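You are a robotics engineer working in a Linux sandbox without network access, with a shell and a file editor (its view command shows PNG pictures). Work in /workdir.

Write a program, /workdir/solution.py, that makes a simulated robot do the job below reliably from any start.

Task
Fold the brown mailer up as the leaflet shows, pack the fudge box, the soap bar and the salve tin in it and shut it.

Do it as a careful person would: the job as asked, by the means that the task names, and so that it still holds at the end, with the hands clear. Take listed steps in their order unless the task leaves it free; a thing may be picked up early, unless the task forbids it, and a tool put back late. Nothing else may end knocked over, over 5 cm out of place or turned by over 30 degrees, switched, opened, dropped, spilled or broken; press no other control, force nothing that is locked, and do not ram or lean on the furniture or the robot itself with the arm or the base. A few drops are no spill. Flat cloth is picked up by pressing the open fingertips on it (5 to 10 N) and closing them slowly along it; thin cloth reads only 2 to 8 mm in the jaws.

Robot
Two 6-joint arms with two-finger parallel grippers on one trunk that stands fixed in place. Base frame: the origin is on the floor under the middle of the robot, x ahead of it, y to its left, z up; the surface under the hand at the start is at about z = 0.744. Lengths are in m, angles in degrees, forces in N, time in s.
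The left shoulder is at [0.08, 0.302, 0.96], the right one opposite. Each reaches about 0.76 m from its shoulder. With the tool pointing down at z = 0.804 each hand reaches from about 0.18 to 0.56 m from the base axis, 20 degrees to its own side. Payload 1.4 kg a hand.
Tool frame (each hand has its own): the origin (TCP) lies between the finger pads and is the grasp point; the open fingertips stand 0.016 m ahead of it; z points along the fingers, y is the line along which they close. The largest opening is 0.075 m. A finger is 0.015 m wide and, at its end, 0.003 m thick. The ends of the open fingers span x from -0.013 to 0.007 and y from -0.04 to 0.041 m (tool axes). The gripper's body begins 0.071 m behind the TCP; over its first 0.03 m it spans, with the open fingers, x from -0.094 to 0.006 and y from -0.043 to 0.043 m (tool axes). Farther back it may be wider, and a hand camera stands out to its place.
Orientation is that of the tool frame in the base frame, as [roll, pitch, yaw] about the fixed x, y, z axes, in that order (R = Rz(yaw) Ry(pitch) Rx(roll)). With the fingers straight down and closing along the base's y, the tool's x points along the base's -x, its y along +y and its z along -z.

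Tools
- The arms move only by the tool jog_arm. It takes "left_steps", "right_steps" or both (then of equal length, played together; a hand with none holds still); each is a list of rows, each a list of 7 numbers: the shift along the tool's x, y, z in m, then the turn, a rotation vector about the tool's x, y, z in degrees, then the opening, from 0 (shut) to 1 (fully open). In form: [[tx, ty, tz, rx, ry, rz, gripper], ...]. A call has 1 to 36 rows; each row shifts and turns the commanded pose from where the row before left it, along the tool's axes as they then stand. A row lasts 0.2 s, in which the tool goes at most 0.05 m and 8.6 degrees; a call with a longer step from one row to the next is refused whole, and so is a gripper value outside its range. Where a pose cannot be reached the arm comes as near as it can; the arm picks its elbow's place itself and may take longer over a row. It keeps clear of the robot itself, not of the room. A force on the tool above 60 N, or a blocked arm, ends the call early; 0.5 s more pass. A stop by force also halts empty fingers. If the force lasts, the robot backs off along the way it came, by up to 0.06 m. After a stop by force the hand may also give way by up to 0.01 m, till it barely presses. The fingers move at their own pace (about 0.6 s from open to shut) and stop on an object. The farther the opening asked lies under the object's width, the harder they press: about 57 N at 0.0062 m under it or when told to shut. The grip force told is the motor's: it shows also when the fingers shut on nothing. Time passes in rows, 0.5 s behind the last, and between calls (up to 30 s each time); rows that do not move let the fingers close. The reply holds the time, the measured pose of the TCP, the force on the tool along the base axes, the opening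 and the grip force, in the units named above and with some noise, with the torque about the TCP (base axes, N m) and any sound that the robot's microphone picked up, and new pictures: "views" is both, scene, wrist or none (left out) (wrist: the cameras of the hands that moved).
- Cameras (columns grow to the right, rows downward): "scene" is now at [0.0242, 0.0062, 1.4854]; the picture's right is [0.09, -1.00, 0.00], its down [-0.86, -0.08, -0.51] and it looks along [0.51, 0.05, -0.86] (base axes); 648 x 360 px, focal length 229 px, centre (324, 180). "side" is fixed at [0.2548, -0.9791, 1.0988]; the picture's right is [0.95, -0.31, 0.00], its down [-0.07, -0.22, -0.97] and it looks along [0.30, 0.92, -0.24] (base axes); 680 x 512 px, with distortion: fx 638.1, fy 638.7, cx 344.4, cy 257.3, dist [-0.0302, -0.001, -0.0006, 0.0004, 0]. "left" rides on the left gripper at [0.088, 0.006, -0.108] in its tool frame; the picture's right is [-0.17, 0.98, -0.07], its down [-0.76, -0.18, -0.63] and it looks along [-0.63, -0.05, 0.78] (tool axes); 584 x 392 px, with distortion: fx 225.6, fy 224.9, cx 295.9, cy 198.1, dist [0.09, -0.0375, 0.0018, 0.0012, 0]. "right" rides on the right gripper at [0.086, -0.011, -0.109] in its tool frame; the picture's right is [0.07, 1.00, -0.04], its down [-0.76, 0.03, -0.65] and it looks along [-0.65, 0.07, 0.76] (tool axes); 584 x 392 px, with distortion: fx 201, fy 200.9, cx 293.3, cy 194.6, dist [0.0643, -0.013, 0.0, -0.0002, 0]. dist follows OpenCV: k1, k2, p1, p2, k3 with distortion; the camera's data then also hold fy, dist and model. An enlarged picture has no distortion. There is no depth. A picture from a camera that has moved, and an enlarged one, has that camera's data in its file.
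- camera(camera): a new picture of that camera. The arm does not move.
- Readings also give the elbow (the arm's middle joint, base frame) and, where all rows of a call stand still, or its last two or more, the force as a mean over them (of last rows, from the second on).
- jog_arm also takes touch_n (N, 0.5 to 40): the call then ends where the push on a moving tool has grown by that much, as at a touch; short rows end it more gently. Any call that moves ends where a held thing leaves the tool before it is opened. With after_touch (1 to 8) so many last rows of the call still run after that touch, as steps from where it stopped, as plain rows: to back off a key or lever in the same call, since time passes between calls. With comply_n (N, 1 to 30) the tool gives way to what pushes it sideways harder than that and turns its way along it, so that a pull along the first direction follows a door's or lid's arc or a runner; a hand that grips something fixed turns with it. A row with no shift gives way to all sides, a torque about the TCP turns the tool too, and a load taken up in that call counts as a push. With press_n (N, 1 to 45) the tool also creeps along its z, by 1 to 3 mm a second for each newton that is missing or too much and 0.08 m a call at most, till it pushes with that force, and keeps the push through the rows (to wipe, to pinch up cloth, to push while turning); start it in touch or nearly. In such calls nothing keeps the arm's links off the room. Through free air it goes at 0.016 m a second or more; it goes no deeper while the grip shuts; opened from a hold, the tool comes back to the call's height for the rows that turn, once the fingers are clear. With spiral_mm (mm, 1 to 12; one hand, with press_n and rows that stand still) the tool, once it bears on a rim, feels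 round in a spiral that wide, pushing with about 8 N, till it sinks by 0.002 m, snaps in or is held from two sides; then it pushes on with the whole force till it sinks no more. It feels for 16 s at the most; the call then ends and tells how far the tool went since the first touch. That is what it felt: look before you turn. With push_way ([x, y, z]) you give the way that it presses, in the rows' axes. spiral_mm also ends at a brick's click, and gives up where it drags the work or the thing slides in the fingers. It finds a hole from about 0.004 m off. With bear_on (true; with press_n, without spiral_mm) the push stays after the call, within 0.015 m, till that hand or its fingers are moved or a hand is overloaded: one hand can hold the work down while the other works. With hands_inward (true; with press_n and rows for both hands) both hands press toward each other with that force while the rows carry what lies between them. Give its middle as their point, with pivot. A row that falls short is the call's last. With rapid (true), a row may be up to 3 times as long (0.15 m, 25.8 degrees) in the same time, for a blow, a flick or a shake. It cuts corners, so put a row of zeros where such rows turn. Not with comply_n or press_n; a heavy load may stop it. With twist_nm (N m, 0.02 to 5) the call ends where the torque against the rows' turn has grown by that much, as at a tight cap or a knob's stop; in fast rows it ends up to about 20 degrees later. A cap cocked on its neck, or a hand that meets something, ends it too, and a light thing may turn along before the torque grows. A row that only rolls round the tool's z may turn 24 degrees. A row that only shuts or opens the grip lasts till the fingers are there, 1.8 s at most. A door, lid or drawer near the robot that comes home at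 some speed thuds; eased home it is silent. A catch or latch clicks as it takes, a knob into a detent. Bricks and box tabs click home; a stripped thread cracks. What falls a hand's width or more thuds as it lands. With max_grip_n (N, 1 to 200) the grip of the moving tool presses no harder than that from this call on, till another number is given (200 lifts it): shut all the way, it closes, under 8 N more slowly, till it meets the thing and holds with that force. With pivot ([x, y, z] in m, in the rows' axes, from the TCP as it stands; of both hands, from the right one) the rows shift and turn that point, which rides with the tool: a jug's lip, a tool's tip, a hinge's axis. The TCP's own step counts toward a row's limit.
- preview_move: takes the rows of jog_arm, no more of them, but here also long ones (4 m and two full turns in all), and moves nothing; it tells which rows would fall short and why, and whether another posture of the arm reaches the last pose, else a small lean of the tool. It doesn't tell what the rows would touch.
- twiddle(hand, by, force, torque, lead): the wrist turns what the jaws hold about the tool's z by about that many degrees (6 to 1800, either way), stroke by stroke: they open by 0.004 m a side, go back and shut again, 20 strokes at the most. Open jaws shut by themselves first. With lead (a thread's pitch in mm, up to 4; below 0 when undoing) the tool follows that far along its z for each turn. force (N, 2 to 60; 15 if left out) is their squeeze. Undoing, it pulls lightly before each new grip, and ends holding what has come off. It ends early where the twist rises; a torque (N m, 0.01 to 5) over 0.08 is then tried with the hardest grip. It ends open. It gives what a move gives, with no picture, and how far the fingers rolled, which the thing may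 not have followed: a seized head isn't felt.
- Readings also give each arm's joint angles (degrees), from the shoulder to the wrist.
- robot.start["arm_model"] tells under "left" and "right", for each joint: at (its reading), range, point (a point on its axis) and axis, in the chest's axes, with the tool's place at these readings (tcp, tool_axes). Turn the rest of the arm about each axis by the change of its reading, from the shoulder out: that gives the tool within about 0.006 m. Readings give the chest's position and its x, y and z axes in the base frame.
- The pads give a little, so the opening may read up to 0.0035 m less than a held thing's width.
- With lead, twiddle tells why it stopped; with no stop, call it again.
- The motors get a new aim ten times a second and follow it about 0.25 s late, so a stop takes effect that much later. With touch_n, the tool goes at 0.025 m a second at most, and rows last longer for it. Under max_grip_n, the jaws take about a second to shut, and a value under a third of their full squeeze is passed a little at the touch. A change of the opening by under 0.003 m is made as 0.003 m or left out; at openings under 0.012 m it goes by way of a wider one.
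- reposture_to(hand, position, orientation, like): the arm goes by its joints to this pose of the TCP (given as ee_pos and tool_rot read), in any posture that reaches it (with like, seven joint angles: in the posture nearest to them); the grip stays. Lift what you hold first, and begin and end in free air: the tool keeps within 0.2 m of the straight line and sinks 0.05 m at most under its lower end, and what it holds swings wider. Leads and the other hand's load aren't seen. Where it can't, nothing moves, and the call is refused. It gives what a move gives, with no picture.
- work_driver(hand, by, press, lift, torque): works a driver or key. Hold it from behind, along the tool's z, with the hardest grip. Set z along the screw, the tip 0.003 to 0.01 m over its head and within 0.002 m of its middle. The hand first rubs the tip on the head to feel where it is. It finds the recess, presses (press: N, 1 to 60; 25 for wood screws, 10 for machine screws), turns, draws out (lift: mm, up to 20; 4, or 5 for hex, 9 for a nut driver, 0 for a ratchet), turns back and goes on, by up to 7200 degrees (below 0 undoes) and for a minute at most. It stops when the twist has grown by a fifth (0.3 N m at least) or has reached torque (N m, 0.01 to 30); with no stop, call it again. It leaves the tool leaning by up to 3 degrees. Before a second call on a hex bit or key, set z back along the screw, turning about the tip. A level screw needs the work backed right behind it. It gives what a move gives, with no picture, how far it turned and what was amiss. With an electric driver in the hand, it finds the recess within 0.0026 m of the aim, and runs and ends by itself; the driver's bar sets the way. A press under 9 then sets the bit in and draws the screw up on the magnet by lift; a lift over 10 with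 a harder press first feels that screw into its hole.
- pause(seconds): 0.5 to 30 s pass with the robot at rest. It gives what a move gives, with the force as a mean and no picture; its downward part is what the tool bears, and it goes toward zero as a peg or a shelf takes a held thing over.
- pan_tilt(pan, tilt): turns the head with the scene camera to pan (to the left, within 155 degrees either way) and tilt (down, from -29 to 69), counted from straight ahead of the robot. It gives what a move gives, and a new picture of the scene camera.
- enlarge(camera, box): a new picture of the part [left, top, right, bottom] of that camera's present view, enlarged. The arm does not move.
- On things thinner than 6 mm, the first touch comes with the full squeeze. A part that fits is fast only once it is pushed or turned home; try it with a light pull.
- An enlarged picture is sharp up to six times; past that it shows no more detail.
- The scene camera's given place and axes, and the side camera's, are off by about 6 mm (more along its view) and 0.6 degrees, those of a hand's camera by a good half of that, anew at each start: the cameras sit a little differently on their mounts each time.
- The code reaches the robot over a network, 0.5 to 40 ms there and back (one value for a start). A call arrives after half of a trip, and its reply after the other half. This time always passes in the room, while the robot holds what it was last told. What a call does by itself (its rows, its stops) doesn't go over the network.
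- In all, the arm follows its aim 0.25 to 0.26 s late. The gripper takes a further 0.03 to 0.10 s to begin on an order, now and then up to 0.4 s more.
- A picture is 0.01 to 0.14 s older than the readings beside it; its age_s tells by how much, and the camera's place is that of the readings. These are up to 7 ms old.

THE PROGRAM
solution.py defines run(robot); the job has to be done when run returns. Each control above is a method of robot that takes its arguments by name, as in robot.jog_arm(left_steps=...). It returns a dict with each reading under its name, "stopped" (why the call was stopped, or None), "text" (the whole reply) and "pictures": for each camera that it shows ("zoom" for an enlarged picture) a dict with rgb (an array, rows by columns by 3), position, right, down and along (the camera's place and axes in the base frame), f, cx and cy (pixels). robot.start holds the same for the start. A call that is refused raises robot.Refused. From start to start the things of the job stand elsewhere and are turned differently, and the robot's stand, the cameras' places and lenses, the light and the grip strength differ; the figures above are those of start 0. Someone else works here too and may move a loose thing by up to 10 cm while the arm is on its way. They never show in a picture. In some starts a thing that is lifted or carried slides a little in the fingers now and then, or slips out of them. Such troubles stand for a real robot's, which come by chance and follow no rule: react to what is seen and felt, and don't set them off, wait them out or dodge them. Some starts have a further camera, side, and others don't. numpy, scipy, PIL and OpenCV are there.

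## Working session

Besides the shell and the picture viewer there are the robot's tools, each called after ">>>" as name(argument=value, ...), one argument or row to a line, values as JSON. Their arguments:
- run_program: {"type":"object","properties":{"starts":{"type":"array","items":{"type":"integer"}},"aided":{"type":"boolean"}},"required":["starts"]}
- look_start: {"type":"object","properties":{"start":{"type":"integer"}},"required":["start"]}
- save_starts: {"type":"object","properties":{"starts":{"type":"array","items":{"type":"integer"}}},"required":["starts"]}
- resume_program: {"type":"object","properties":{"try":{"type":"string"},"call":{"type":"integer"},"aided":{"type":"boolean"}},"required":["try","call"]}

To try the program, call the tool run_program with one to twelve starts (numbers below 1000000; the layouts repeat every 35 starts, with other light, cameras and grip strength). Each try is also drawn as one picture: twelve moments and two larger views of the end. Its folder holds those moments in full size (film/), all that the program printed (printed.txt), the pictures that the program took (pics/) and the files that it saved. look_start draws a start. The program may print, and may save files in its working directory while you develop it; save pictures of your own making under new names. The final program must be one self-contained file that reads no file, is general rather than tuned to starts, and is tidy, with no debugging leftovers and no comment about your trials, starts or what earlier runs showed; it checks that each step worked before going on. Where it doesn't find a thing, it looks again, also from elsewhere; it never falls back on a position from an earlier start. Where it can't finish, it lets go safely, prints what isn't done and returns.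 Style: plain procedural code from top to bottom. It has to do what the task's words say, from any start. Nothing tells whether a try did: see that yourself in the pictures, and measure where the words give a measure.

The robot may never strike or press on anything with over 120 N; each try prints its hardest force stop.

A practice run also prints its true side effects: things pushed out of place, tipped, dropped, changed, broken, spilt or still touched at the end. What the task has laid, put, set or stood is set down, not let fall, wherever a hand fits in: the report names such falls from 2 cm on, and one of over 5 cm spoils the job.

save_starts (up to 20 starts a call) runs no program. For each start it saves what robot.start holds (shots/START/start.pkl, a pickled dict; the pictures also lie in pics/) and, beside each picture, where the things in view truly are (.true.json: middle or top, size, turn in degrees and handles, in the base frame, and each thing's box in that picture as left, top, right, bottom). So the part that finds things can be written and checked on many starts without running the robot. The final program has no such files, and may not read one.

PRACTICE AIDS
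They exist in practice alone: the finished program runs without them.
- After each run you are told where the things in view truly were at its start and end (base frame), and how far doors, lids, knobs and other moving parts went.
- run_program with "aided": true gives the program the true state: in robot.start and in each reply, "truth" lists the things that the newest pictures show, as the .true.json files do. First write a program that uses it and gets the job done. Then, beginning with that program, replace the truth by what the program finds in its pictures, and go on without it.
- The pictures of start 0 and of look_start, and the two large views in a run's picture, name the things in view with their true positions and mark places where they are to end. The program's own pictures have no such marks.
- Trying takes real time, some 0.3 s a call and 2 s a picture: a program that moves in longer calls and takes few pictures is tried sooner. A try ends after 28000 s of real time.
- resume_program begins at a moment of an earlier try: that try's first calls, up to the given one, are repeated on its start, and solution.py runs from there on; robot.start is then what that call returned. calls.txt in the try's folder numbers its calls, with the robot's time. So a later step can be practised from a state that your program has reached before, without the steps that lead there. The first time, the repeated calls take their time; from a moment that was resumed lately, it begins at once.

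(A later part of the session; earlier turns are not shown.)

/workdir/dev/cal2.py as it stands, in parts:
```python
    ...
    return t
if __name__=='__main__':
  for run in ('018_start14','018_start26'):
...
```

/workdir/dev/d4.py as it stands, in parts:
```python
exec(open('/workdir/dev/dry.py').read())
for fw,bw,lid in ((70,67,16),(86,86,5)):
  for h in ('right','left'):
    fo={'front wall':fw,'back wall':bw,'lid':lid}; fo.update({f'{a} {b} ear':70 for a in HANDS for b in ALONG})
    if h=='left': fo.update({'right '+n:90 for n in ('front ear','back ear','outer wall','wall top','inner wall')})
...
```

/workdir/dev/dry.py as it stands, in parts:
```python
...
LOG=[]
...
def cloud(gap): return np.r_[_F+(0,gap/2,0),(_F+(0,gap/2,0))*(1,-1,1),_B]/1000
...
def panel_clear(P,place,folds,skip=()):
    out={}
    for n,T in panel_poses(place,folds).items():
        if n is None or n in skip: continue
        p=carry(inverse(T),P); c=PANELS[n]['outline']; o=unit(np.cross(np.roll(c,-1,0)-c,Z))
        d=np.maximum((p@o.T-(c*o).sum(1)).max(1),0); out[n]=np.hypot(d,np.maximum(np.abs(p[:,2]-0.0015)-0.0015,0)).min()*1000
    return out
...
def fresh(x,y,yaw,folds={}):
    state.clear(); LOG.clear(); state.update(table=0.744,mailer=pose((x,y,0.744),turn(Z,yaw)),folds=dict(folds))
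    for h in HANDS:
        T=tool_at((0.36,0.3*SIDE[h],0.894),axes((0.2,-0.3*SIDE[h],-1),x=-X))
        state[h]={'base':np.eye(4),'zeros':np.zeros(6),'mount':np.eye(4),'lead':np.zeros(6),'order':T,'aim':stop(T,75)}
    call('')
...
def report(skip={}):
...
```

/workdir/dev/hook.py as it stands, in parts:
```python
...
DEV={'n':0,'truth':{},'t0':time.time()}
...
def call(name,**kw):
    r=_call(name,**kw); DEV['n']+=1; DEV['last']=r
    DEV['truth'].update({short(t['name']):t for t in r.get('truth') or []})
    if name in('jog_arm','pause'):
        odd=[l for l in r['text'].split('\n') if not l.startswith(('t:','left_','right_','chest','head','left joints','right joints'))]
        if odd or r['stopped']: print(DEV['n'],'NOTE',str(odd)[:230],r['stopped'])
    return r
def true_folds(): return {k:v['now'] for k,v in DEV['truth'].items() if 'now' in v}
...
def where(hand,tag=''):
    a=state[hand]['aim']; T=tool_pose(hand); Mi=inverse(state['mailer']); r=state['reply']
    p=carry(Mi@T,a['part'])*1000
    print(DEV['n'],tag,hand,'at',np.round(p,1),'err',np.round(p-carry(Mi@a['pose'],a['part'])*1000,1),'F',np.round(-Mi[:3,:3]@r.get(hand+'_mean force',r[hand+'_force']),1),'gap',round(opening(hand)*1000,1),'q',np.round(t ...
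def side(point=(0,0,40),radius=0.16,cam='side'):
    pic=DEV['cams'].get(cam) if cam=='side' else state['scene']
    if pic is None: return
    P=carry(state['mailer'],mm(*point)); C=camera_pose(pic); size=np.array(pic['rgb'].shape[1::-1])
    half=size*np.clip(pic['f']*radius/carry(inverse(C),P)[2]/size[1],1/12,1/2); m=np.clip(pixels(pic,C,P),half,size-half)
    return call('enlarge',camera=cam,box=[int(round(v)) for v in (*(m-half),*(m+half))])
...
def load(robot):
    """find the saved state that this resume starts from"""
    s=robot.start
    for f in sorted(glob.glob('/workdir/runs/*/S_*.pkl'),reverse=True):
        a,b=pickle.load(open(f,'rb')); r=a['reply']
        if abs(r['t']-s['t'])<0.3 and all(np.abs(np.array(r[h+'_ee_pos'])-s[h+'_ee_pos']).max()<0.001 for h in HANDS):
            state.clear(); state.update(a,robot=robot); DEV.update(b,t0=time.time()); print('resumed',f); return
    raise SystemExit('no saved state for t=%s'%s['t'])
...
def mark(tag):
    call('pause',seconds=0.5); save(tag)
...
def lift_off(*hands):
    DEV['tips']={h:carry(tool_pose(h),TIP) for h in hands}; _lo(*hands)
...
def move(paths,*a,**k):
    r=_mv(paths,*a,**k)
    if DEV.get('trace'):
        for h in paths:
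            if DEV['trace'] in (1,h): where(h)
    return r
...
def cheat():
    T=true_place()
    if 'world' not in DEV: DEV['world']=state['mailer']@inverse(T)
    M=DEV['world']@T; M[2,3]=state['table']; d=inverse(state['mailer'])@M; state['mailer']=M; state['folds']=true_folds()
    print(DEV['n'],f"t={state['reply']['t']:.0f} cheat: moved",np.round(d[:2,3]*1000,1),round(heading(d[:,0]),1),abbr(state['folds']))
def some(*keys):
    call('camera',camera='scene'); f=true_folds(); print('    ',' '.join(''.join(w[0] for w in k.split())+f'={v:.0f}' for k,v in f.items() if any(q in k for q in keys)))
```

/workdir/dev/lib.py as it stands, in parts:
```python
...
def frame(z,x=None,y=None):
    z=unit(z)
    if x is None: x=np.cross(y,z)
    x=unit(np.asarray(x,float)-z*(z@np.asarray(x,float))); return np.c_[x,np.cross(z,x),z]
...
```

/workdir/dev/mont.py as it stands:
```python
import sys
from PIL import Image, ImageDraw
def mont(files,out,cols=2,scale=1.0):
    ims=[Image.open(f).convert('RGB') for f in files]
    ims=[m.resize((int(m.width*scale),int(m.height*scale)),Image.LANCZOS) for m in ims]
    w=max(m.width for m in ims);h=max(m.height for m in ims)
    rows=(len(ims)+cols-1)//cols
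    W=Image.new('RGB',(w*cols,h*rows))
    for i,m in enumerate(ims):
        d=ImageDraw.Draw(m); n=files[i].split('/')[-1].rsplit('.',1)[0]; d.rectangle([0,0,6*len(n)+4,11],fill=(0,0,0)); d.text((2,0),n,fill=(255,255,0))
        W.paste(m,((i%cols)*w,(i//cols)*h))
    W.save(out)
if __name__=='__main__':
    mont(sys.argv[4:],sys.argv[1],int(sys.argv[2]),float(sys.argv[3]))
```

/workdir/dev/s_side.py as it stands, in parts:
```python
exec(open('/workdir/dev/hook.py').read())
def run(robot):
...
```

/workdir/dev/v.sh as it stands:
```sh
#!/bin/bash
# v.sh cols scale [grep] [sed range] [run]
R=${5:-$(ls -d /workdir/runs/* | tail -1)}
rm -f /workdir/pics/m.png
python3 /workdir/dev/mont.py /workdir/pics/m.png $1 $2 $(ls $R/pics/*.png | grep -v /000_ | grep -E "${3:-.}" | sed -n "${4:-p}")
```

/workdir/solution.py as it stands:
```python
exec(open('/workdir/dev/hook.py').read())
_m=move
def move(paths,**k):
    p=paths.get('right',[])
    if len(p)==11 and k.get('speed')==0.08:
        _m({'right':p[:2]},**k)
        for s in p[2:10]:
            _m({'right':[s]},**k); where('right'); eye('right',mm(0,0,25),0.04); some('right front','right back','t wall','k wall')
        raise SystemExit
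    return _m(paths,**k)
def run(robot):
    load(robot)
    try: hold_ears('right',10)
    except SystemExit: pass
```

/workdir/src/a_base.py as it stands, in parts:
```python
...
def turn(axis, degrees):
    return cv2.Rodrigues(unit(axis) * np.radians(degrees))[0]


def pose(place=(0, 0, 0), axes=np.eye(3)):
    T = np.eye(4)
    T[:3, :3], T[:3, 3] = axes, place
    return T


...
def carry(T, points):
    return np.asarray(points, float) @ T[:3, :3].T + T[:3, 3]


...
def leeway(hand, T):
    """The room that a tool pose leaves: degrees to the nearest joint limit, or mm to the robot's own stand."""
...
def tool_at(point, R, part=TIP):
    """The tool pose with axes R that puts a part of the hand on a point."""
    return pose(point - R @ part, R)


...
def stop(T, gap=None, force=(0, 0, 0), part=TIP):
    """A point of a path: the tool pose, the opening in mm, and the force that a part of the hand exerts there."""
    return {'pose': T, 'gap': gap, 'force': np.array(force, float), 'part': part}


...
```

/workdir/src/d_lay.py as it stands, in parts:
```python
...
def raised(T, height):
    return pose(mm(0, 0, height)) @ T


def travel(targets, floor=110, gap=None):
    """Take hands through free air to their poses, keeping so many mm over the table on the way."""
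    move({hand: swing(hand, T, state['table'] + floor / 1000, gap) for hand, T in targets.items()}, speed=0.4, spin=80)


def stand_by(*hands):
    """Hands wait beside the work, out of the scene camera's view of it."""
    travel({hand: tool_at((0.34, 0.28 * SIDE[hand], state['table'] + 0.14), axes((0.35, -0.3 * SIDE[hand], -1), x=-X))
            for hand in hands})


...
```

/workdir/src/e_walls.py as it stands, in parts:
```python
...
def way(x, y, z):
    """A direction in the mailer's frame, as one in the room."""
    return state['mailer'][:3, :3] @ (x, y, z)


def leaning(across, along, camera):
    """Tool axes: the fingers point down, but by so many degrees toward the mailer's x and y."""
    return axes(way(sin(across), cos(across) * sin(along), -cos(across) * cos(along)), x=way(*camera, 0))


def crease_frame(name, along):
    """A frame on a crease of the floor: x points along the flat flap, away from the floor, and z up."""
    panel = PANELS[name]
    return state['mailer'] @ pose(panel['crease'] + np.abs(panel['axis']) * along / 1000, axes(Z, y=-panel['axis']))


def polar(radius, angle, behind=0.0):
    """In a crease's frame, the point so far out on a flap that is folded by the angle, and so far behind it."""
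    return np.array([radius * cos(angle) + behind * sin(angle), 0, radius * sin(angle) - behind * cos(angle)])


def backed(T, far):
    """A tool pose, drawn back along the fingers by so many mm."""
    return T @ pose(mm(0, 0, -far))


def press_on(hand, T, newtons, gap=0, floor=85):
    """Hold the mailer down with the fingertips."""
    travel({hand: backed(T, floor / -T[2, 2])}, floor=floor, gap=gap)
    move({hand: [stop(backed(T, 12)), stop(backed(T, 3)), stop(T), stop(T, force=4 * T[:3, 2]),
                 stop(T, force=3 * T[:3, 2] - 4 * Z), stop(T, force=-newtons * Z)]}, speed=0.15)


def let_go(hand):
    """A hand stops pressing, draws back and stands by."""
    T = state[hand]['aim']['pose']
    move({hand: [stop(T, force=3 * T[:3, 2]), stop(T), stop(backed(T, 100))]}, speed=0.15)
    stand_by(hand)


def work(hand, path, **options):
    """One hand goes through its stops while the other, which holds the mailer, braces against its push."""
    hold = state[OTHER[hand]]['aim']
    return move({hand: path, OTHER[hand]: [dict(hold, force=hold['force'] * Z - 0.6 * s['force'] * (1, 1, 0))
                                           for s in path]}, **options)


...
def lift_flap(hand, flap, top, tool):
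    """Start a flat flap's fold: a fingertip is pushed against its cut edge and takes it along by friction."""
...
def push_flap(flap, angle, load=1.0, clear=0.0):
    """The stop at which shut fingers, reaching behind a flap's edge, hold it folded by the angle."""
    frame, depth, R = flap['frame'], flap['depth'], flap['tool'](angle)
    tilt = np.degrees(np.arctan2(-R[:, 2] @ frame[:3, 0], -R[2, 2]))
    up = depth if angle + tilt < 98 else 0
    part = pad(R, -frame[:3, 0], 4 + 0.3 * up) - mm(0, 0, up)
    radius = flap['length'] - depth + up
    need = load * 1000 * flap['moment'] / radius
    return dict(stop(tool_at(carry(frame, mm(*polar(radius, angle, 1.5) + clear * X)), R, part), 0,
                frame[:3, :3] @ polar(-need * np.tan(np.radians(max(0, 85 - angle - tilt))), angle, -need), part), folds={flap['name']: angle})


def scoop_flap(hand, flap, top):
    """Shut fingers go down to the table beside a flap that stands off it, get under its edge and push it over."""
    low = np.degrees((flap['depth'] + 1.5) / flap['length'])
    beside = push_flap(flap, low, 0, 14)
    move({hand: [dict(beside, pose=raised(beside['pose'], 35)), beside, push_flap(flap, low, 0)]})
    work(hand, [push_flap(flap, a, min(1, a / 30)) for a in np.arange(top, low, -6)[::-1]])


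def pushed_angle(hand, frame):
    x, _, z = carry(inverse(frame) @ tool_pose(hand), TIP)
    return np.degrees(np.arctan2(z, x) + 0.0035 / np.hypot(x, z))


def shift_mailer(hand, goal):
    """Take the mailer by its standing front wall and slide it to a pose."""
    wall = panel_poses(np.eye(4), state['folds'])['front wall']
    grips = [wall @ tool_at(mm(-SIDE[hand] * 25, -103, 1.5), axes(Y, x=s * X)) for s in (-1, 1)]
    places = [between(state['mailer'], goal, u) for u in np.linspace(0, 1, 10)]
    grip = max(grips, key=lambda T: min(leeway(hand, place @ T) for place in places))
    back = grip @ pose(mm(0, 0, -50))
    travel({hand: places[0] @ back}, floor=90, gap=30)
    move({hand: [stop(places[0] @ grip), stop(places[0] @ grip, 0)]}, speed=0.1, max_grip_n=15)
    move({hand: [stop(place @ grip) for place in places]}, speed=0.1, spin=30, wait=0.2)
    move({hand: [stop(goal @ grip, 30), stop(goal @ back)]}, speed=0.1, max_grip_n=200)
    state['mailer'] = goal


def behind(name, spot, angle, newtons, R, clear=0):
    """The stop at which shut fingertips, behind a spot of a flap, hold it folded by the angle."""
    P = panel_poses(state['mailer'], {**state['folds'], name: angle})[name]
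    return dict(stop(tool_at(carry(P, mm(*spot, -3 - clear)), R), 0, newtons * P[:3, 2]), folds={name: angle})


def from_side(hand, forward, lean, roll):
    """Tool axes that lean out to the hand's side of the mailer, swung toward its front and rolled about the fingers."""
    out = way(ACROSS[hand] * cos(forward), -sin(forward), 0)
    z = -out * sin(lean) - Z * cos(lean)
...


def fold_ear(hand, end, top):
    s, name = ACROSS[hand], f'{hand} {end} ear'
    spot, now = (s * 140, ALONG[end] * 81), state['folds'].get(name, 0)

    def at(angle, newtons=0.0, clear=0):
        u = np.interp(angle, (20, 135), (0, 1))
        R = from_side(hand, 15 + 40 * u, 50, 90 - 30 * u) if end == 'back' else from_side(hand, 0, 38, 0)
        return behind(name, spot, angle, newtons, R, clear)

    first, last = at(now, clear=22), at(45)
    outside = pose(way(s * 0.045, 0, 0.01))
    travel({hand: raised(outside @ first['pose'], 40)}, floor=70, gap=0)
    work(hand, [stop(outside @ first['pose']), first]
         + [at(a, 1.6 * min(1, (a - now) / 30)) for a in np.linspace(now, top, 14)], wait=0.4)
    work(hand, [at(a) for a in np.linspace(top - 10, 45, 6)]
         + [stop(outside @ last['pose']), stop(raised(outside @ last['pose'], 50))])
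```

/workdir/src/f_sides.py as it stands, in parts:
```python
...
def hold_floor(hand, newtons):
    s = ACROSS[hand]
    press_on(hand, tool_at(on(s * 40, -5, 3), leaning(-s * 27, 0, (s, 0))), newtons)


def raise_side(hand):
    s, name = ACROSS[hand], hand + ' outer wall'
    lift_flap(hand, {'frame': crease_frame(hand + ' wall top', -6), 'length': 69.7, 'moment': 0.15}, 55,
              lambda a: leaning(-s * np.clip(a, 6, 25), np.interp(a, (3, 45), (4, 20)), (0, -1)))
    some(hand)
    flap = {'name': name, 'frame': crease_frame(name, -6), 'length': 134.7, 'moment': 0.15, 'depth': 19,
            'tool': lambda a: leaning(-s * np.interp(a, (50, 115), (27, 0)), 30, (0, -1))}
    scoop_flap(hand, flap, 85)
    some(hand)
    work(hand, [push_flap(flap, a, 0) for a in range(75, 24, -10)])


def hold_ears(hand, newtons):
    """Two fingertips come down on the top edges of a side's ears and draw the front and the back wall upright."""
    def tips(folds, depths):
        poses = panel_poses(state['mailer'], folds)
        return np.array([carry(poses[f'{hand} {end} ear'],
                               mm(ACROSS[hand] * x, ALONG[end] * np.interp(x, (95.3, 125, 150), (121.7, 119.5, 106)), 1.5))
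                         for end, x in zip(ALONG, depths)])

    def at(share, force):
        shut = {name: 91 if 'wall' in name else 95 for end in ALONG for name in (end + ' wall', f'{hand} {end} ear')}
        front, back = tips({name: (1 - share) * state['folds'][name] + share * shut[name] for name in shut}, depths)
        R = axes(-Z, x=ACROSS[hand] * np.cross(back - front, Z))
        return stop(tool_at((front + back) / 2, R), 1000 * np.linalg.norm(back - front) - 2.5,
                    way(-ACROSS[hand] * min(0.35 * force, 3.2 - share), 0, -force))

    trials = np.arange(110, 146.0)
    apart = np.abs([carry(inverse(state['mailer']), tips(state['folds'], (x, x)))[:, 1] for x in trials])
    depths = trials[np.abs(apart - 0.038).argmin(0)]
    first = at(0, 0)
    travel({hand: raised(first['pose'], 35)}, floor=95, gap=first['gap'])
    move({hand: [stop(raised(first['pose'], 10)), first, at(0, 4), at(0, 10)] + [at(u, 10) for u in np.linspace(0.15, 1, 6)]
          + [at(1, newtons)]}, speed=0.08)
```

View /workdir/pics/m.png

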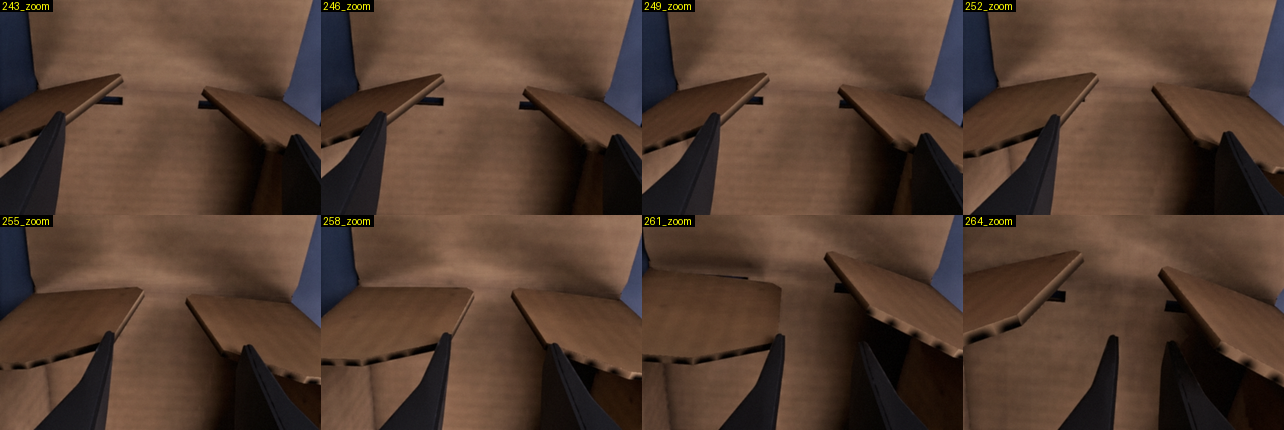

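```bash
cd /workdir && cp src/f_sides.py dev/f_sides_earhold.py
python3 - <<'EOF'
s=open('src/f_sides.py').read()
s=s[:s.index('def hold_ears')].rstrip()+'\n'
open('src/f_sides.py','w').write(s)
s=open('src/e_walls.py').read()
s=s.replace("""    return dict(stop(tool_at(carry(frame, mm(*polar(radius, angle, 1.5) + clear * X)), R, part), 0,
                frame[:3, :3] @ polar(-need * np.tan(np.radians(max(0, 85 - angle - tilt))), angle, -need), part), folds={flap['name']: angle})""",
"""    slant = max(85 - angle - tilt, np.interp(angle, (95, 120, 145, 165), (0, 22, 22, 3)))
    return dict(stop(tool_at(carry(frame, mm(*polar(radius, angle, 1.5) + clear * X)), R, part), 0,
                frame[:3, :3] @ polar(-need * sin(slant) / cos(slant), angle, -need), part), folds={flap['name']: angle})""")
s=s.replace("def pushed_angle",'''def crush_wall(hand, wall):
    """Press a wall down as far as it goes, so that it springs back no farther than upright."""
    work(hand, [push_flap(wall, a, np.interp(a, (132, 150), (1.2, 5))) for a in range(132, 161, 4)], wait=1)
    where(hand, pushed_angle(hand, wall['frame'])); some('front','back','lid','tuck')
    work(hand, [push_flap(wall, a, np.interp(a, (90, 135, 160), (0, 0.6, 2))) for a in range(155, 69, -5)])


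def fold_front_wall():
    wall = {'name': 'front wall', 'frame': crease_frame('front wall', 30), 'length': 64.6, 'moment': 0.22, 'depth': 14,
            'tool': lambda a: leaning(0, np.interp(a, (90, 150), (30, 15)), (-1, 0))}
    press_on('left', tool_at(on(0, 30, 3), leaning(0, -45, (-1, 0))), 22)
    lift_flap('right', wall, 45, lambda a: leaning(0, np.clip(a, 6, 30), (-1, 0)))
    some('front wall')
    scoop_flap('right', wall, 128)
    crush_wall('right', wall)
    let_go(*HANDS)


def fold_back_wall():
    whole = {'name': 'back wall', 'frame': crease_frame('back wall', -20), 'length': 237.7, 'moment': 0.23, 'depth': 22,
             'tool': lambda a: leaning(np.interp(a, (0, 40), (25, 40)), -25, (-1, 0))}
    wall = {'name': 'back wall', 'frame': crease_frame('back wall', 0), 'length': 65, 'moment': 0.22, 'depth': 12,
            'tool': lambda a: leaning(10, -np.interp(a, (70, 150), (50, 15)), (-1, 0))}
    press_on('right', tool_at(on(0, 15, 3), leaning(10, 15, (-1, 0))), 20, floor=90)
    lift_flap('left', whole, 35, lambda a: leaning(np.interp(a, (5, 40), (5, 35)), -np.clip(a, 6, 25), (-1, 0)))
    some('back wall','lid','tuck')
    lift_off('right')
    press_on('right', tool_at(on(205, 0, 3), leaning(0, 30, (0, -1))), 22, floor=90)
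    scoop_flap('left', whole, 128)
    some('back wall','lid','tuck')
    work('left', [push_flap(whole, a, 0) for a in range(120, 59, -10)] + [push_flap(wall, 55, 0, 15)]
         + [push_flap(wall, a, np.interp(a, (60, 128), (0, 1))) for a in range(62, 129, 6)])
    crush_wall('left', wall)
    let_go(*HANDS)


def pushed_angle''')
a=s.index('def let_go'); b=s.index('def work')
s=s[:a]+'''def let_go(*hands):
    """Hands stop pressing, draw back and stand by."""
    aims = {hand: state[hand]['aim'] for hand in hands}
    move({hand: [dict(aim, force=0.15 * aim['force']), stop(aim['pose']), stop(backed(aim['pose'], 90))]
          for hand, aim in aims.items()}, speed=0.15)
    stand_by(*hands)


'''+s[b:]
open('src/e_walls.py','w').write(s)
s=open('dev/hook.py').read()
s=s.replace("    call('camera',camera='scene'); f=true_folds()","    if 'side' in DEV['cams']: call('camera',camera='side')\n    call('camera',camera='scene'); f=true_folds()")
open('dev/hook.py','w').write(s)
open('dev/dry.py','a').write("def some(*a): pass\ndef where(*a): pass\n")
EOF
cat > dev/d1.py <<'EOF'
exec(open('/workdir/dev/dry.py').read())
def tagged(n):
    f=globals()[n]
    def g(*a,**k):
        old=state.get('tag'); state['tag']=state.get('stage','')+n; r=f(*a,**k); state['tag']=old; return r
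    globals()[n]=g
for n in ('press_on','lift_flap','scoop_flap','crush_wall','let_go'): tagged(n)
if __name__=='__main__':
  for x,y,yaw in ((0.38,-0.02,-28),):
    fresh(x,y,yaw); stand_by(*HANDS); LOG.clear(); state['stage']='F'; fold_front_wall(); state['folds']['front wall']=92; state['stage']='B'; fold_back_wall(); print(x,y,yaw); report()
EOF
python3 dev/d1.py
```

```text
0.38 -0.02 -28
Fpress_on left 17 leeway 9 [15, 63, 51, 79, 46, -19] hands 268 table 21 {'floor': 7}
Flift_flap right 31 leeway 42 [15, 20, 133, 5, 68, 47] hands 77 table 45 {'front wall': 11}
Flift_flap left 23 leeway 38 [25, 72, 71, 43, 61, -8] hands 77 table 21 {'floor': 7}
Fscoop_flap right 23 leeway 36 [10, 27, 139, -6, 67, 42] hands 70 table 34 {'front wall': 10}
Fscoop_flap left 20 leeway 38 [25, 72, 71, 43, 61, -8] hands 70 table 21 {'floor': 7}
Fcrush_wall right 33 leeway 46 [17, 22, 129, 6, 69, 49] hands 37 table 61 {}
Fcrush_wall left 33 leeway 38 [25, 72, 71, 43, 61, -8] hands 37 table 21 {'floor': 7}
Flet_go left 14 leeway 14 [13, 48, 64, 74, 50, -13] hands 116 table 21 {'floor': 7}
Flet_go right 14 leeway 45 [15, 15, 130, 12, 69, 48] hands 171 table 81 {}
Bpress_on right 35 leeway 49 [14, 39, 81, 39, 70, -34] hands 204 table 39 {'floor': 11, 'front wall': 4, 'right inner wall': 9}
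Blift_flap left 30 leeway 32 [9, 49, 72, 56, 83, -19] hands 157 table 44 {'tuck': 10}
Blift_flap right 22 leeway 49 [38, 46, 110, 24, 96, 66] hands 157 table 43 {'floor': 11, 'front wall': 4}
None right 32 leeway 51 [38, 32, 103, 26, 93, 67] hands 75 table 39 {'floor': 11, 'front wall': 4, 'right inner wall': 9}
Bscoop_flap left 25 leeway 50 [-1, 28, 103, 22, 52, -12] hands 169 table 32 {'tuck': 8}
Bscoop_flap right 21 leeway 52 [16, 65, 78, 36, 74, -42] hands 94 table 39 {'right inner wall': 9}
None left 25 leeway 36 [17, 53, 81, 44, 38, -6] hands 75 table 51 {}
Bcrush_wall left 33 leeway 37 [16, 54, 81, 44, 39, -6] hands 74 table 58 {}
Bcrush_wall right 33 leeway 51 [16, 65, 78, 37, 74, -42] hands 74 table 39 {'right inner wall': 9}
Blet_go left 13 leeway 21 [7, 51, 70, 67, 40, -20] hands 113 table 58 {}
Blet_go right 13 leeway 47 [-7, -4, 128, 38, 72, -2] hands 187 table 39 {'right inner wall': 9}
```

```bash
cd /workdir && sed -i "s/tool_at(on(0, 15, 3), leaning(10, 15, (-1, 0)))/tool_at(on(0, 25, 3), leaning(10, 12, (-1, 0)))/" src/e_walls.py && cat > solution.py <<'EOF'
exec(open('/workdir/dev/hook.py').read())
def run(robot):
    load(robot); cheat()
    fold_front_wall(); cheat(); mark('front')
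    if state['folds']['front wall']<60: return
    fold_back_wall(); cheat(); side((0,0,60),0.2); side((0,0,60),0.25,'scene'); mark('back')
EOF
```

```text
(no output)
```

>>> resume_program(
  try="023_start8",
  call=69,
  aided=true,
)

```text
start 8: the program ran to its end; ended at 182 s after 47 calls; force stops 0; side effects: none; picture: runs/050_start8/film.png
truly, at the start (base frame, m): brown mailer middle [0.368, 0.042, 0.74], turned 1.0 degrees; fudge box middle [0.269, 0.498, 0.75], turned 164.0 degrees; brown mailer inside top [0.368, 0.046, 0.742], turned 1.0 degrees; soap bar middle [0.511, 0.309, 0.749], turned 45.0 degrees; salve tin middle [0.492, -0.259, 0.748], turned 139.0 degrees; brown mailer left front ear middle [0.248, -0.05, 0.74], turned to -0.0 degrees (shut 90.0, open 0.0); brown mailer left outer wall middle [0.237, 0.04, 0.74], turned to -0.0 degrees (shut 90.0, open 0.0); brown mailer front wall middle [0.369, -0.049, 0.74], turned to 0.0 degrees (shut 90.0, open 0.0); brown mailer left wall top middle [0.201, 0.039, 0.74], turned to -0.0 degrees (shut 90.0, open 0.0); brown mailer left inner wall middle [0.166, 0.038, 0.74], turned to -0.0 degrees (shut 90.0, open 0.0); brown mailer left back ear middle [0.245, 0.13, 0.74], turned to 0.0 degrees (shut 90.0, open 0.0); brown mailer lid middle [0.364, 0.223, 0.74], turned to -0.0 degrees (shut 90.0, open 0.0); brown mailer back wall middle [0.366, 0.134, 0.74], turned to -0.0 degrees (shut 90.0, open 0.0); brown mailer left lid wing middle [0.253, 0.222, 0.74], turned to 0.0 degrees (shut 90.0, open 0.0); brown mailer tuck flap middle [0.363, 0.31, 0.74], turned to -0.0 degrees (shut 90.0, open 0.0); brown mailer right front ear middle [0.491, -0.046, 0.74], turned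 to -0.0 degrees (shut 90.0, open 0.0)
truly, at the end (base frame, m): brown mailer middle [0.378, -0.037, 0.74], turned -31.0 degrees; fudge box middle [0.269, 0.498, 0.75], turned 164.0 degrees; brown mailer inside top [0.38, -0.033, 0.742], turned -31.0 degrees; soap bar middle [0.525, 0.309, 0.749], turned 51.0 degrees; salve tin middle [0.492, -0.259, 0.748], turned 139.0 degrees; brown mailer left lid wing middle [0.319, 0.081, 0.863], turned to 0.1 degrees (shut 90.0, open 0.0); brown mailer right front ear middle [0.437, -0.164, 0.769], turned to -38.0 degrees (shut 90.0, open 0.0); brown mailer left back ear middle [0.315, 0.088, 0.77], turned to -30.2 degrees (shut 90.0, open 0.0); brown mailer front wall middle [0.345, -0.091, 0.772], turned to 82.2 degrees (shut 90.0, open 0.0); brown mailer tuck flap middle [0.418, 0.03, 0.948], turned to 0.7 degrees (shut 90.0, open 0.0); brown mailer lid middle [0.414, 0.024, 0.862], turned to 1.6 degrees (shut 90.0, open 0.0); brown mailer left inner wall middle [0.204, 0.067, 0.74], turned to 0.0 degrees (shut 90.0, open 0.0); brown mailer left wall top middle [0.234, 0.049, 0.74], turned to 0.0 degrees (shut 90.0, open 0.0); brown mailer left front ear middle [0.238, -0.046, 0.769], turned to -37.9 degrees (shut 90.0, open 0.0); brown mailer right outer wall middle [0.49, -0.104, 0.74], turned to 0.0 degrees (shut 90.0, open 0.0); brown mailer back wall middle [0.41, 0.017, 0.773], turned to 83.7 degrees (shut 90.0, open 0.0)
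truly, parts that move: brown mailer left front ear turns from 90 (shut) to 0 (open) degrees: -0 at the start, -76.8 to -0 on the way, -37.9 at the end; brown mailer left outer wall turns from 90 (shut) to 0 (open) degrees: -0 at the start, -0 to -0 on the way, 0 at the end; brown mailer front wall turns from 90 (shut) to 0 (open) degrees: 0 at the start, 0 to 160.9 on the way, 82.2 at the end; brown mailer left wall top turns from 90 (shut) to 0 (open) degrees: -0 at the start, -0 to -0 on the way, 0 at the end; brown mailer left inner wall turns from 90 (shut) to 0 (open) degrees: -0 at the start, -0 to -0 on the way, 0 at the end; brown mailer left back ear turns from 90 (shut) to 0 (open) degrees: 0 at the start, -50.8 to 0.1 on the way, -30.2 at the end; brown mailer lid turns from 90 (shut) to 0 (open) degrees: -0 at the start, -6.3 to 47.6 on the way, 1.6 at the end; brown mailer back wall turns from 90 (shut) to 0 (open) degrees: -0 at the start, -0 to 155.4 on the way, 83.7 at the end
resumed /workdir/runs/023_start8/S_square.pkl
70 t=104 cheat: moved [0. 0.] 0.0 
     fw=13
82 166.512656601677 right at [ 26.  -12.7  16.2] err [-4.  -0.7 -4. ] F [  0.4   4.3 -21.2] gap 0.0 q [ 29.  37. 108.  23.  81.  61.]
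     lfe=-77 fw=161 lbe=0 l=-0 bw=0 t=-0 rfe=-77 rbe=0
88 t=135 cheat: moved [-0.5 -1.9] 0.1 lfe=-38 fw=86 rfe=-38
SAVED front at call 89 t=136 real=45
     l=4 bw=-0 t=1
     l=48 bw=-0 t=5
107 160.46994410000954 left at [-3.  -3.2 27.2] err [ -3.  -12.9   6.2] F [  0.3  -3.8 -24.7] gap 0.0 q [39. 50. 82. 36. 73. 11.]
     lfe=-38 fw=83 lbe=-51 l=-6 bw=155 t=5 rfe=-38 rbe=-51
113 t=180 cheat: moved [ 0.3 -2. ] 0.7 lfe=-38 fw=82 lbe=-30 l=2 bw=84 rfe=-38 rbe=-30
SAVED back at call 116 t=182 real=95
```

```bash
cd /workdir && dev/v.sh 3 0.7 'zoom|side' '3,$p'
```

```text
(no output)
```

View /workdir/pics/m.png

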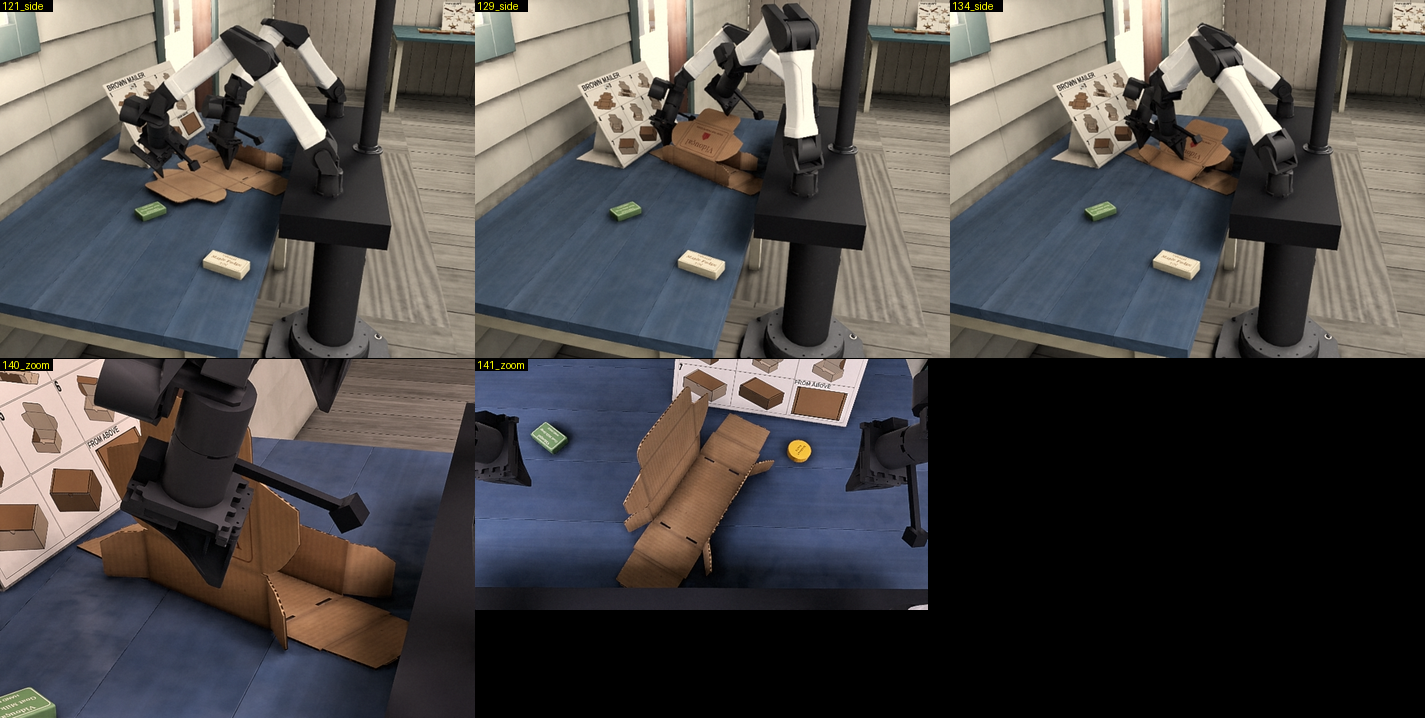

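```bash
cd /workdir
python3 - <<'EOF'
s=open('src/e_walls.py').read()
s=s.replace("for a in range(132, 161, 4)], wait=1)","for a in range(132, 161, 4)], wait=5.4)")
s=s.replace("slant = max(85 - angle - tilt, np.interp(angle, (95, 120, 145, 165), (0, 22, 22, 3)))","slant = max(85 - angle - tilt, np.interp(angle, (95, 120, 145, 165), (0, 22, 22, 3)) * (radius < 100))")
a=s.index('def fold_ear')
s=s[:a]+'''def fold_ear(hand, end, top):
    s, name = ACROSS[hand], f'{hand} {end} ear'
    spot, now = (s * 140, ALONG[end] * 76), state['folds'].get(name, 0)

    def at(angle, newtons=0.0, clear=0):
        swung = np.interp(angle, (-40, 20, 150), (-10, 18, 60))
        R = from_side(hand, swung, 55, np.interp(swung, (18, 60), (90, 60))) if end == 'back' else from_side(hand, 0, 38, 0)
        return behind(name, spot, angle, newtons, R, clear)

    first, last = at(now, clear=22), at(55)
    outside = pose(way(s * 0.045, 0, 0.01))
    travel({hand: raised(outside @ first['pose'], 40)}, floor=65, gap=0)
    work(hand, [stop(outside @ first['pose']), first]
         + [at(a, 1.7 * min(1, (a - now) / 40)) for a in np.linspace(now, top, 16)], wait=2.4)
    work(hand, [at(a) for a in np.linspace(top - 10, 55, 7)]
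         + [stop(outside @ last['pose']), stop(raised(outside @ last['pose'], 50))])
'''
open('src/e_walls.py','w').write(s)
EOF
cat > dev/d2.py <<'EOF'
exec(open('/workdir/dev/dry.py').read())
for fo in ({'front wall':89,'back wall':90,'lid':2},):
    fo.update({f'{a} {b} ear':-38 for a in HANDS for b in ALONG})
    fresh(0.38,-0.02,-30,fo); state['tag']='shift'; stand_by(*HANDS); shift_mailer('right',pose((0.40,0,0.744),turn(Z,-90))); stand_by('right')
    for h in ('right',):
        state['tag']='hold'+h; s=ACROSS[h]
        hold_floor(OTHER[h],10)
        for e in ('back','front'):
            state['tag']=h+e; fold_ear(h,e,150); state['folds'][f'{h} {e} ear']=85
        state['tag']='off'+h; stand_by(h); let_go(OTHER[h])
    report(); print()
EOF
python3 dev/d2.py
```

```text
shift left 2 leeway 44 [-8, 2, 120, 44, 72, -4] hands 497 table 165 {}
shift right 56 leeway 8 [41, 25, 103, 51, 90, -110] hands 170 table 92 {'front wall': 0, 'lid': 0, 'tuck': 0, 'left wing': 3}
holdright left 18 leeway 49 [-4, 0, 125, 37, 71, -8] hands 254 table 42 {'floor': 9, 'front wall': 6, 'lid': 9, 'tuck': 0, 'left front ear': 11, 'left wing': 11}
rightback right 49 leeway 5 [0, 77, 33, 83, 36, -16] hands 38 table 18 {'right back ear': 0, 'right wing': 1}
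rightback left 42 leeway 64 [33, 42, 106, 21, 70, -54] hands 38 table 42 {'floor': 9, 'front wall': 6}
rightfront right 50 leeway 30 [15, 13, 145, 11, 54, -72] hands 17 table 32 {'front wall': 5, 'right front ear': 0, 'right back ear': 9}
rightfront left 42 leeway 64 [33, 42, 106, 21, 69, -54] hands 17 table 42 {'floor': 9, 'front wall': 6}
offright right 6 leeway 47 [6, 11, 118, 41, 56, -65] hands 174 table 138 {}
offright left 16 leeway 47 [-7, -4, 128, 38, 72, -2] hands 267 table 42 {'floor': 9, 'front wall': 6, 'lid': 9, 'tuck': 0, 'left wing': 11}
```

```bash
cd /workdir && cat > dev/d5.py <<'EOF'
exec(open('/workdir/dev/dry.py').read())
import itertools,sys
fo={'front wall':90,'back wall':91,'lid':3}; fo.update({f'{a} {b} ear':-30 for a in HANDS for b in ALONG})
fresh(0.40,0,-90,fo); h='right'; c=cloud(0); c=c[c[:,2]<-0.002]
hold=tool_at(on(-40,-5,3),leaning(27,0,(-1,0))); tq=cKDTree(carry(hold,cloud(0)))
def score(end,e,sw,le,ro,hh):
    n=f'right {end} ear'; T=behind(n,(140,ALONG[end]*(59+hh)),e,0,from_side(h,sw,le,ro))['pose']; P=carry(T,c)
    pc=panel_clear(P,state['mailer'],{**fo,n:e},(n,'floor','right outer wall','right wall top','right inner wall')); k=min(pc,key=pc.get)
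    return min((pc[k],k),(leeway(h,T),'lw'),(1000*tq.query(P)[0].min(),'hand'),(1000*(P[c[:,2]<-0.03,2].min()-0.747),'table'))
for e in (-60,0,45,90,120,145):
    r=sorted([(score('back',e,sw,le,ro,22),sw,le,ro) for sw in range(-30,91,15) for le in (30,40,50,60) for ro in (0,30,60,75,90,105,120)],reverse=True)
    print(e,[(round(a[0]),a[1][-8:],*b) for a,*b in r[:7]])
EOF
time python3 dev/d5.py
```

```text
-60 [(34, 'ght wing', 0, 40, 90), (31, 'table', 0, 50, 90), (27, 'ght wing', 0, 30, 90), (26, 'ght wing', 15, 40, 90), (26, 'ght wing', 15, 50, 90), (26, 'ght wing', 15, 40, 105), (24, 'ght wing', 0, 40, 105)]
0 [(24, 'ght wing', 0, 50, 90), (24, 'ght wing', 0, 50, 75), (24, 'lw', -15, 50, 75), (23, 'lw', -15, 50, 90), (22, 'ght wing', 15, 50, 75), (22, 'ght wing', 15, 50, 90), (21, 'ght wing', -15, 50, 60)]
45 [(27, 'ght wing', 30, 50, 90), (26, 'ront ear', 45, 50, 90), (25, 'lw', 60, 40, 105), (25, 'ont wall', 75, 50, 60), (25, 'ront ear', 60, 50, 90), (24, 'ght wing', 60, 40, 90), (24, 'ght wing', 75, 40, 75)]
90 [(25, 'ght wing', 45, 50, 90), (21, 'ront ear', 45, 40, 105), (17, 'ght wing', 30, 40, 120), (16, 'ront ear', 45, 30, 120), (16, 'ront ear', 60, 50, 75), (15, 'table', 45, 60, 90), (15, 'table', 30, 60, 90)]
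120 [(15, 'table', 45, 60, 90), (9, 'ght wing', 45, 40, 105), (8, 'ght wing', 30, 60, 90), (8, 'ght wing', 45, 50, 90), (8, 'ght wing', 45, 30, 120), (8, 'ront ear', 45, 50, 105), (7, 'ght wing', 45, 60, 75)]
145 [(6, 'ght wing', 45, 50, 105), (6, 'ont wall', 60, 60, 60), (6, 'ght wing', 45, 60, 90), (5, 'ght wing', 45, 40, 120), (5, 'table', 75, 50, 30), (4, 'ront ear', 60, 60, 75), (1, 'table', 90, 50, 0)]
real	0m8.123s
user	0m8.024s
sys	0m0.102s
```

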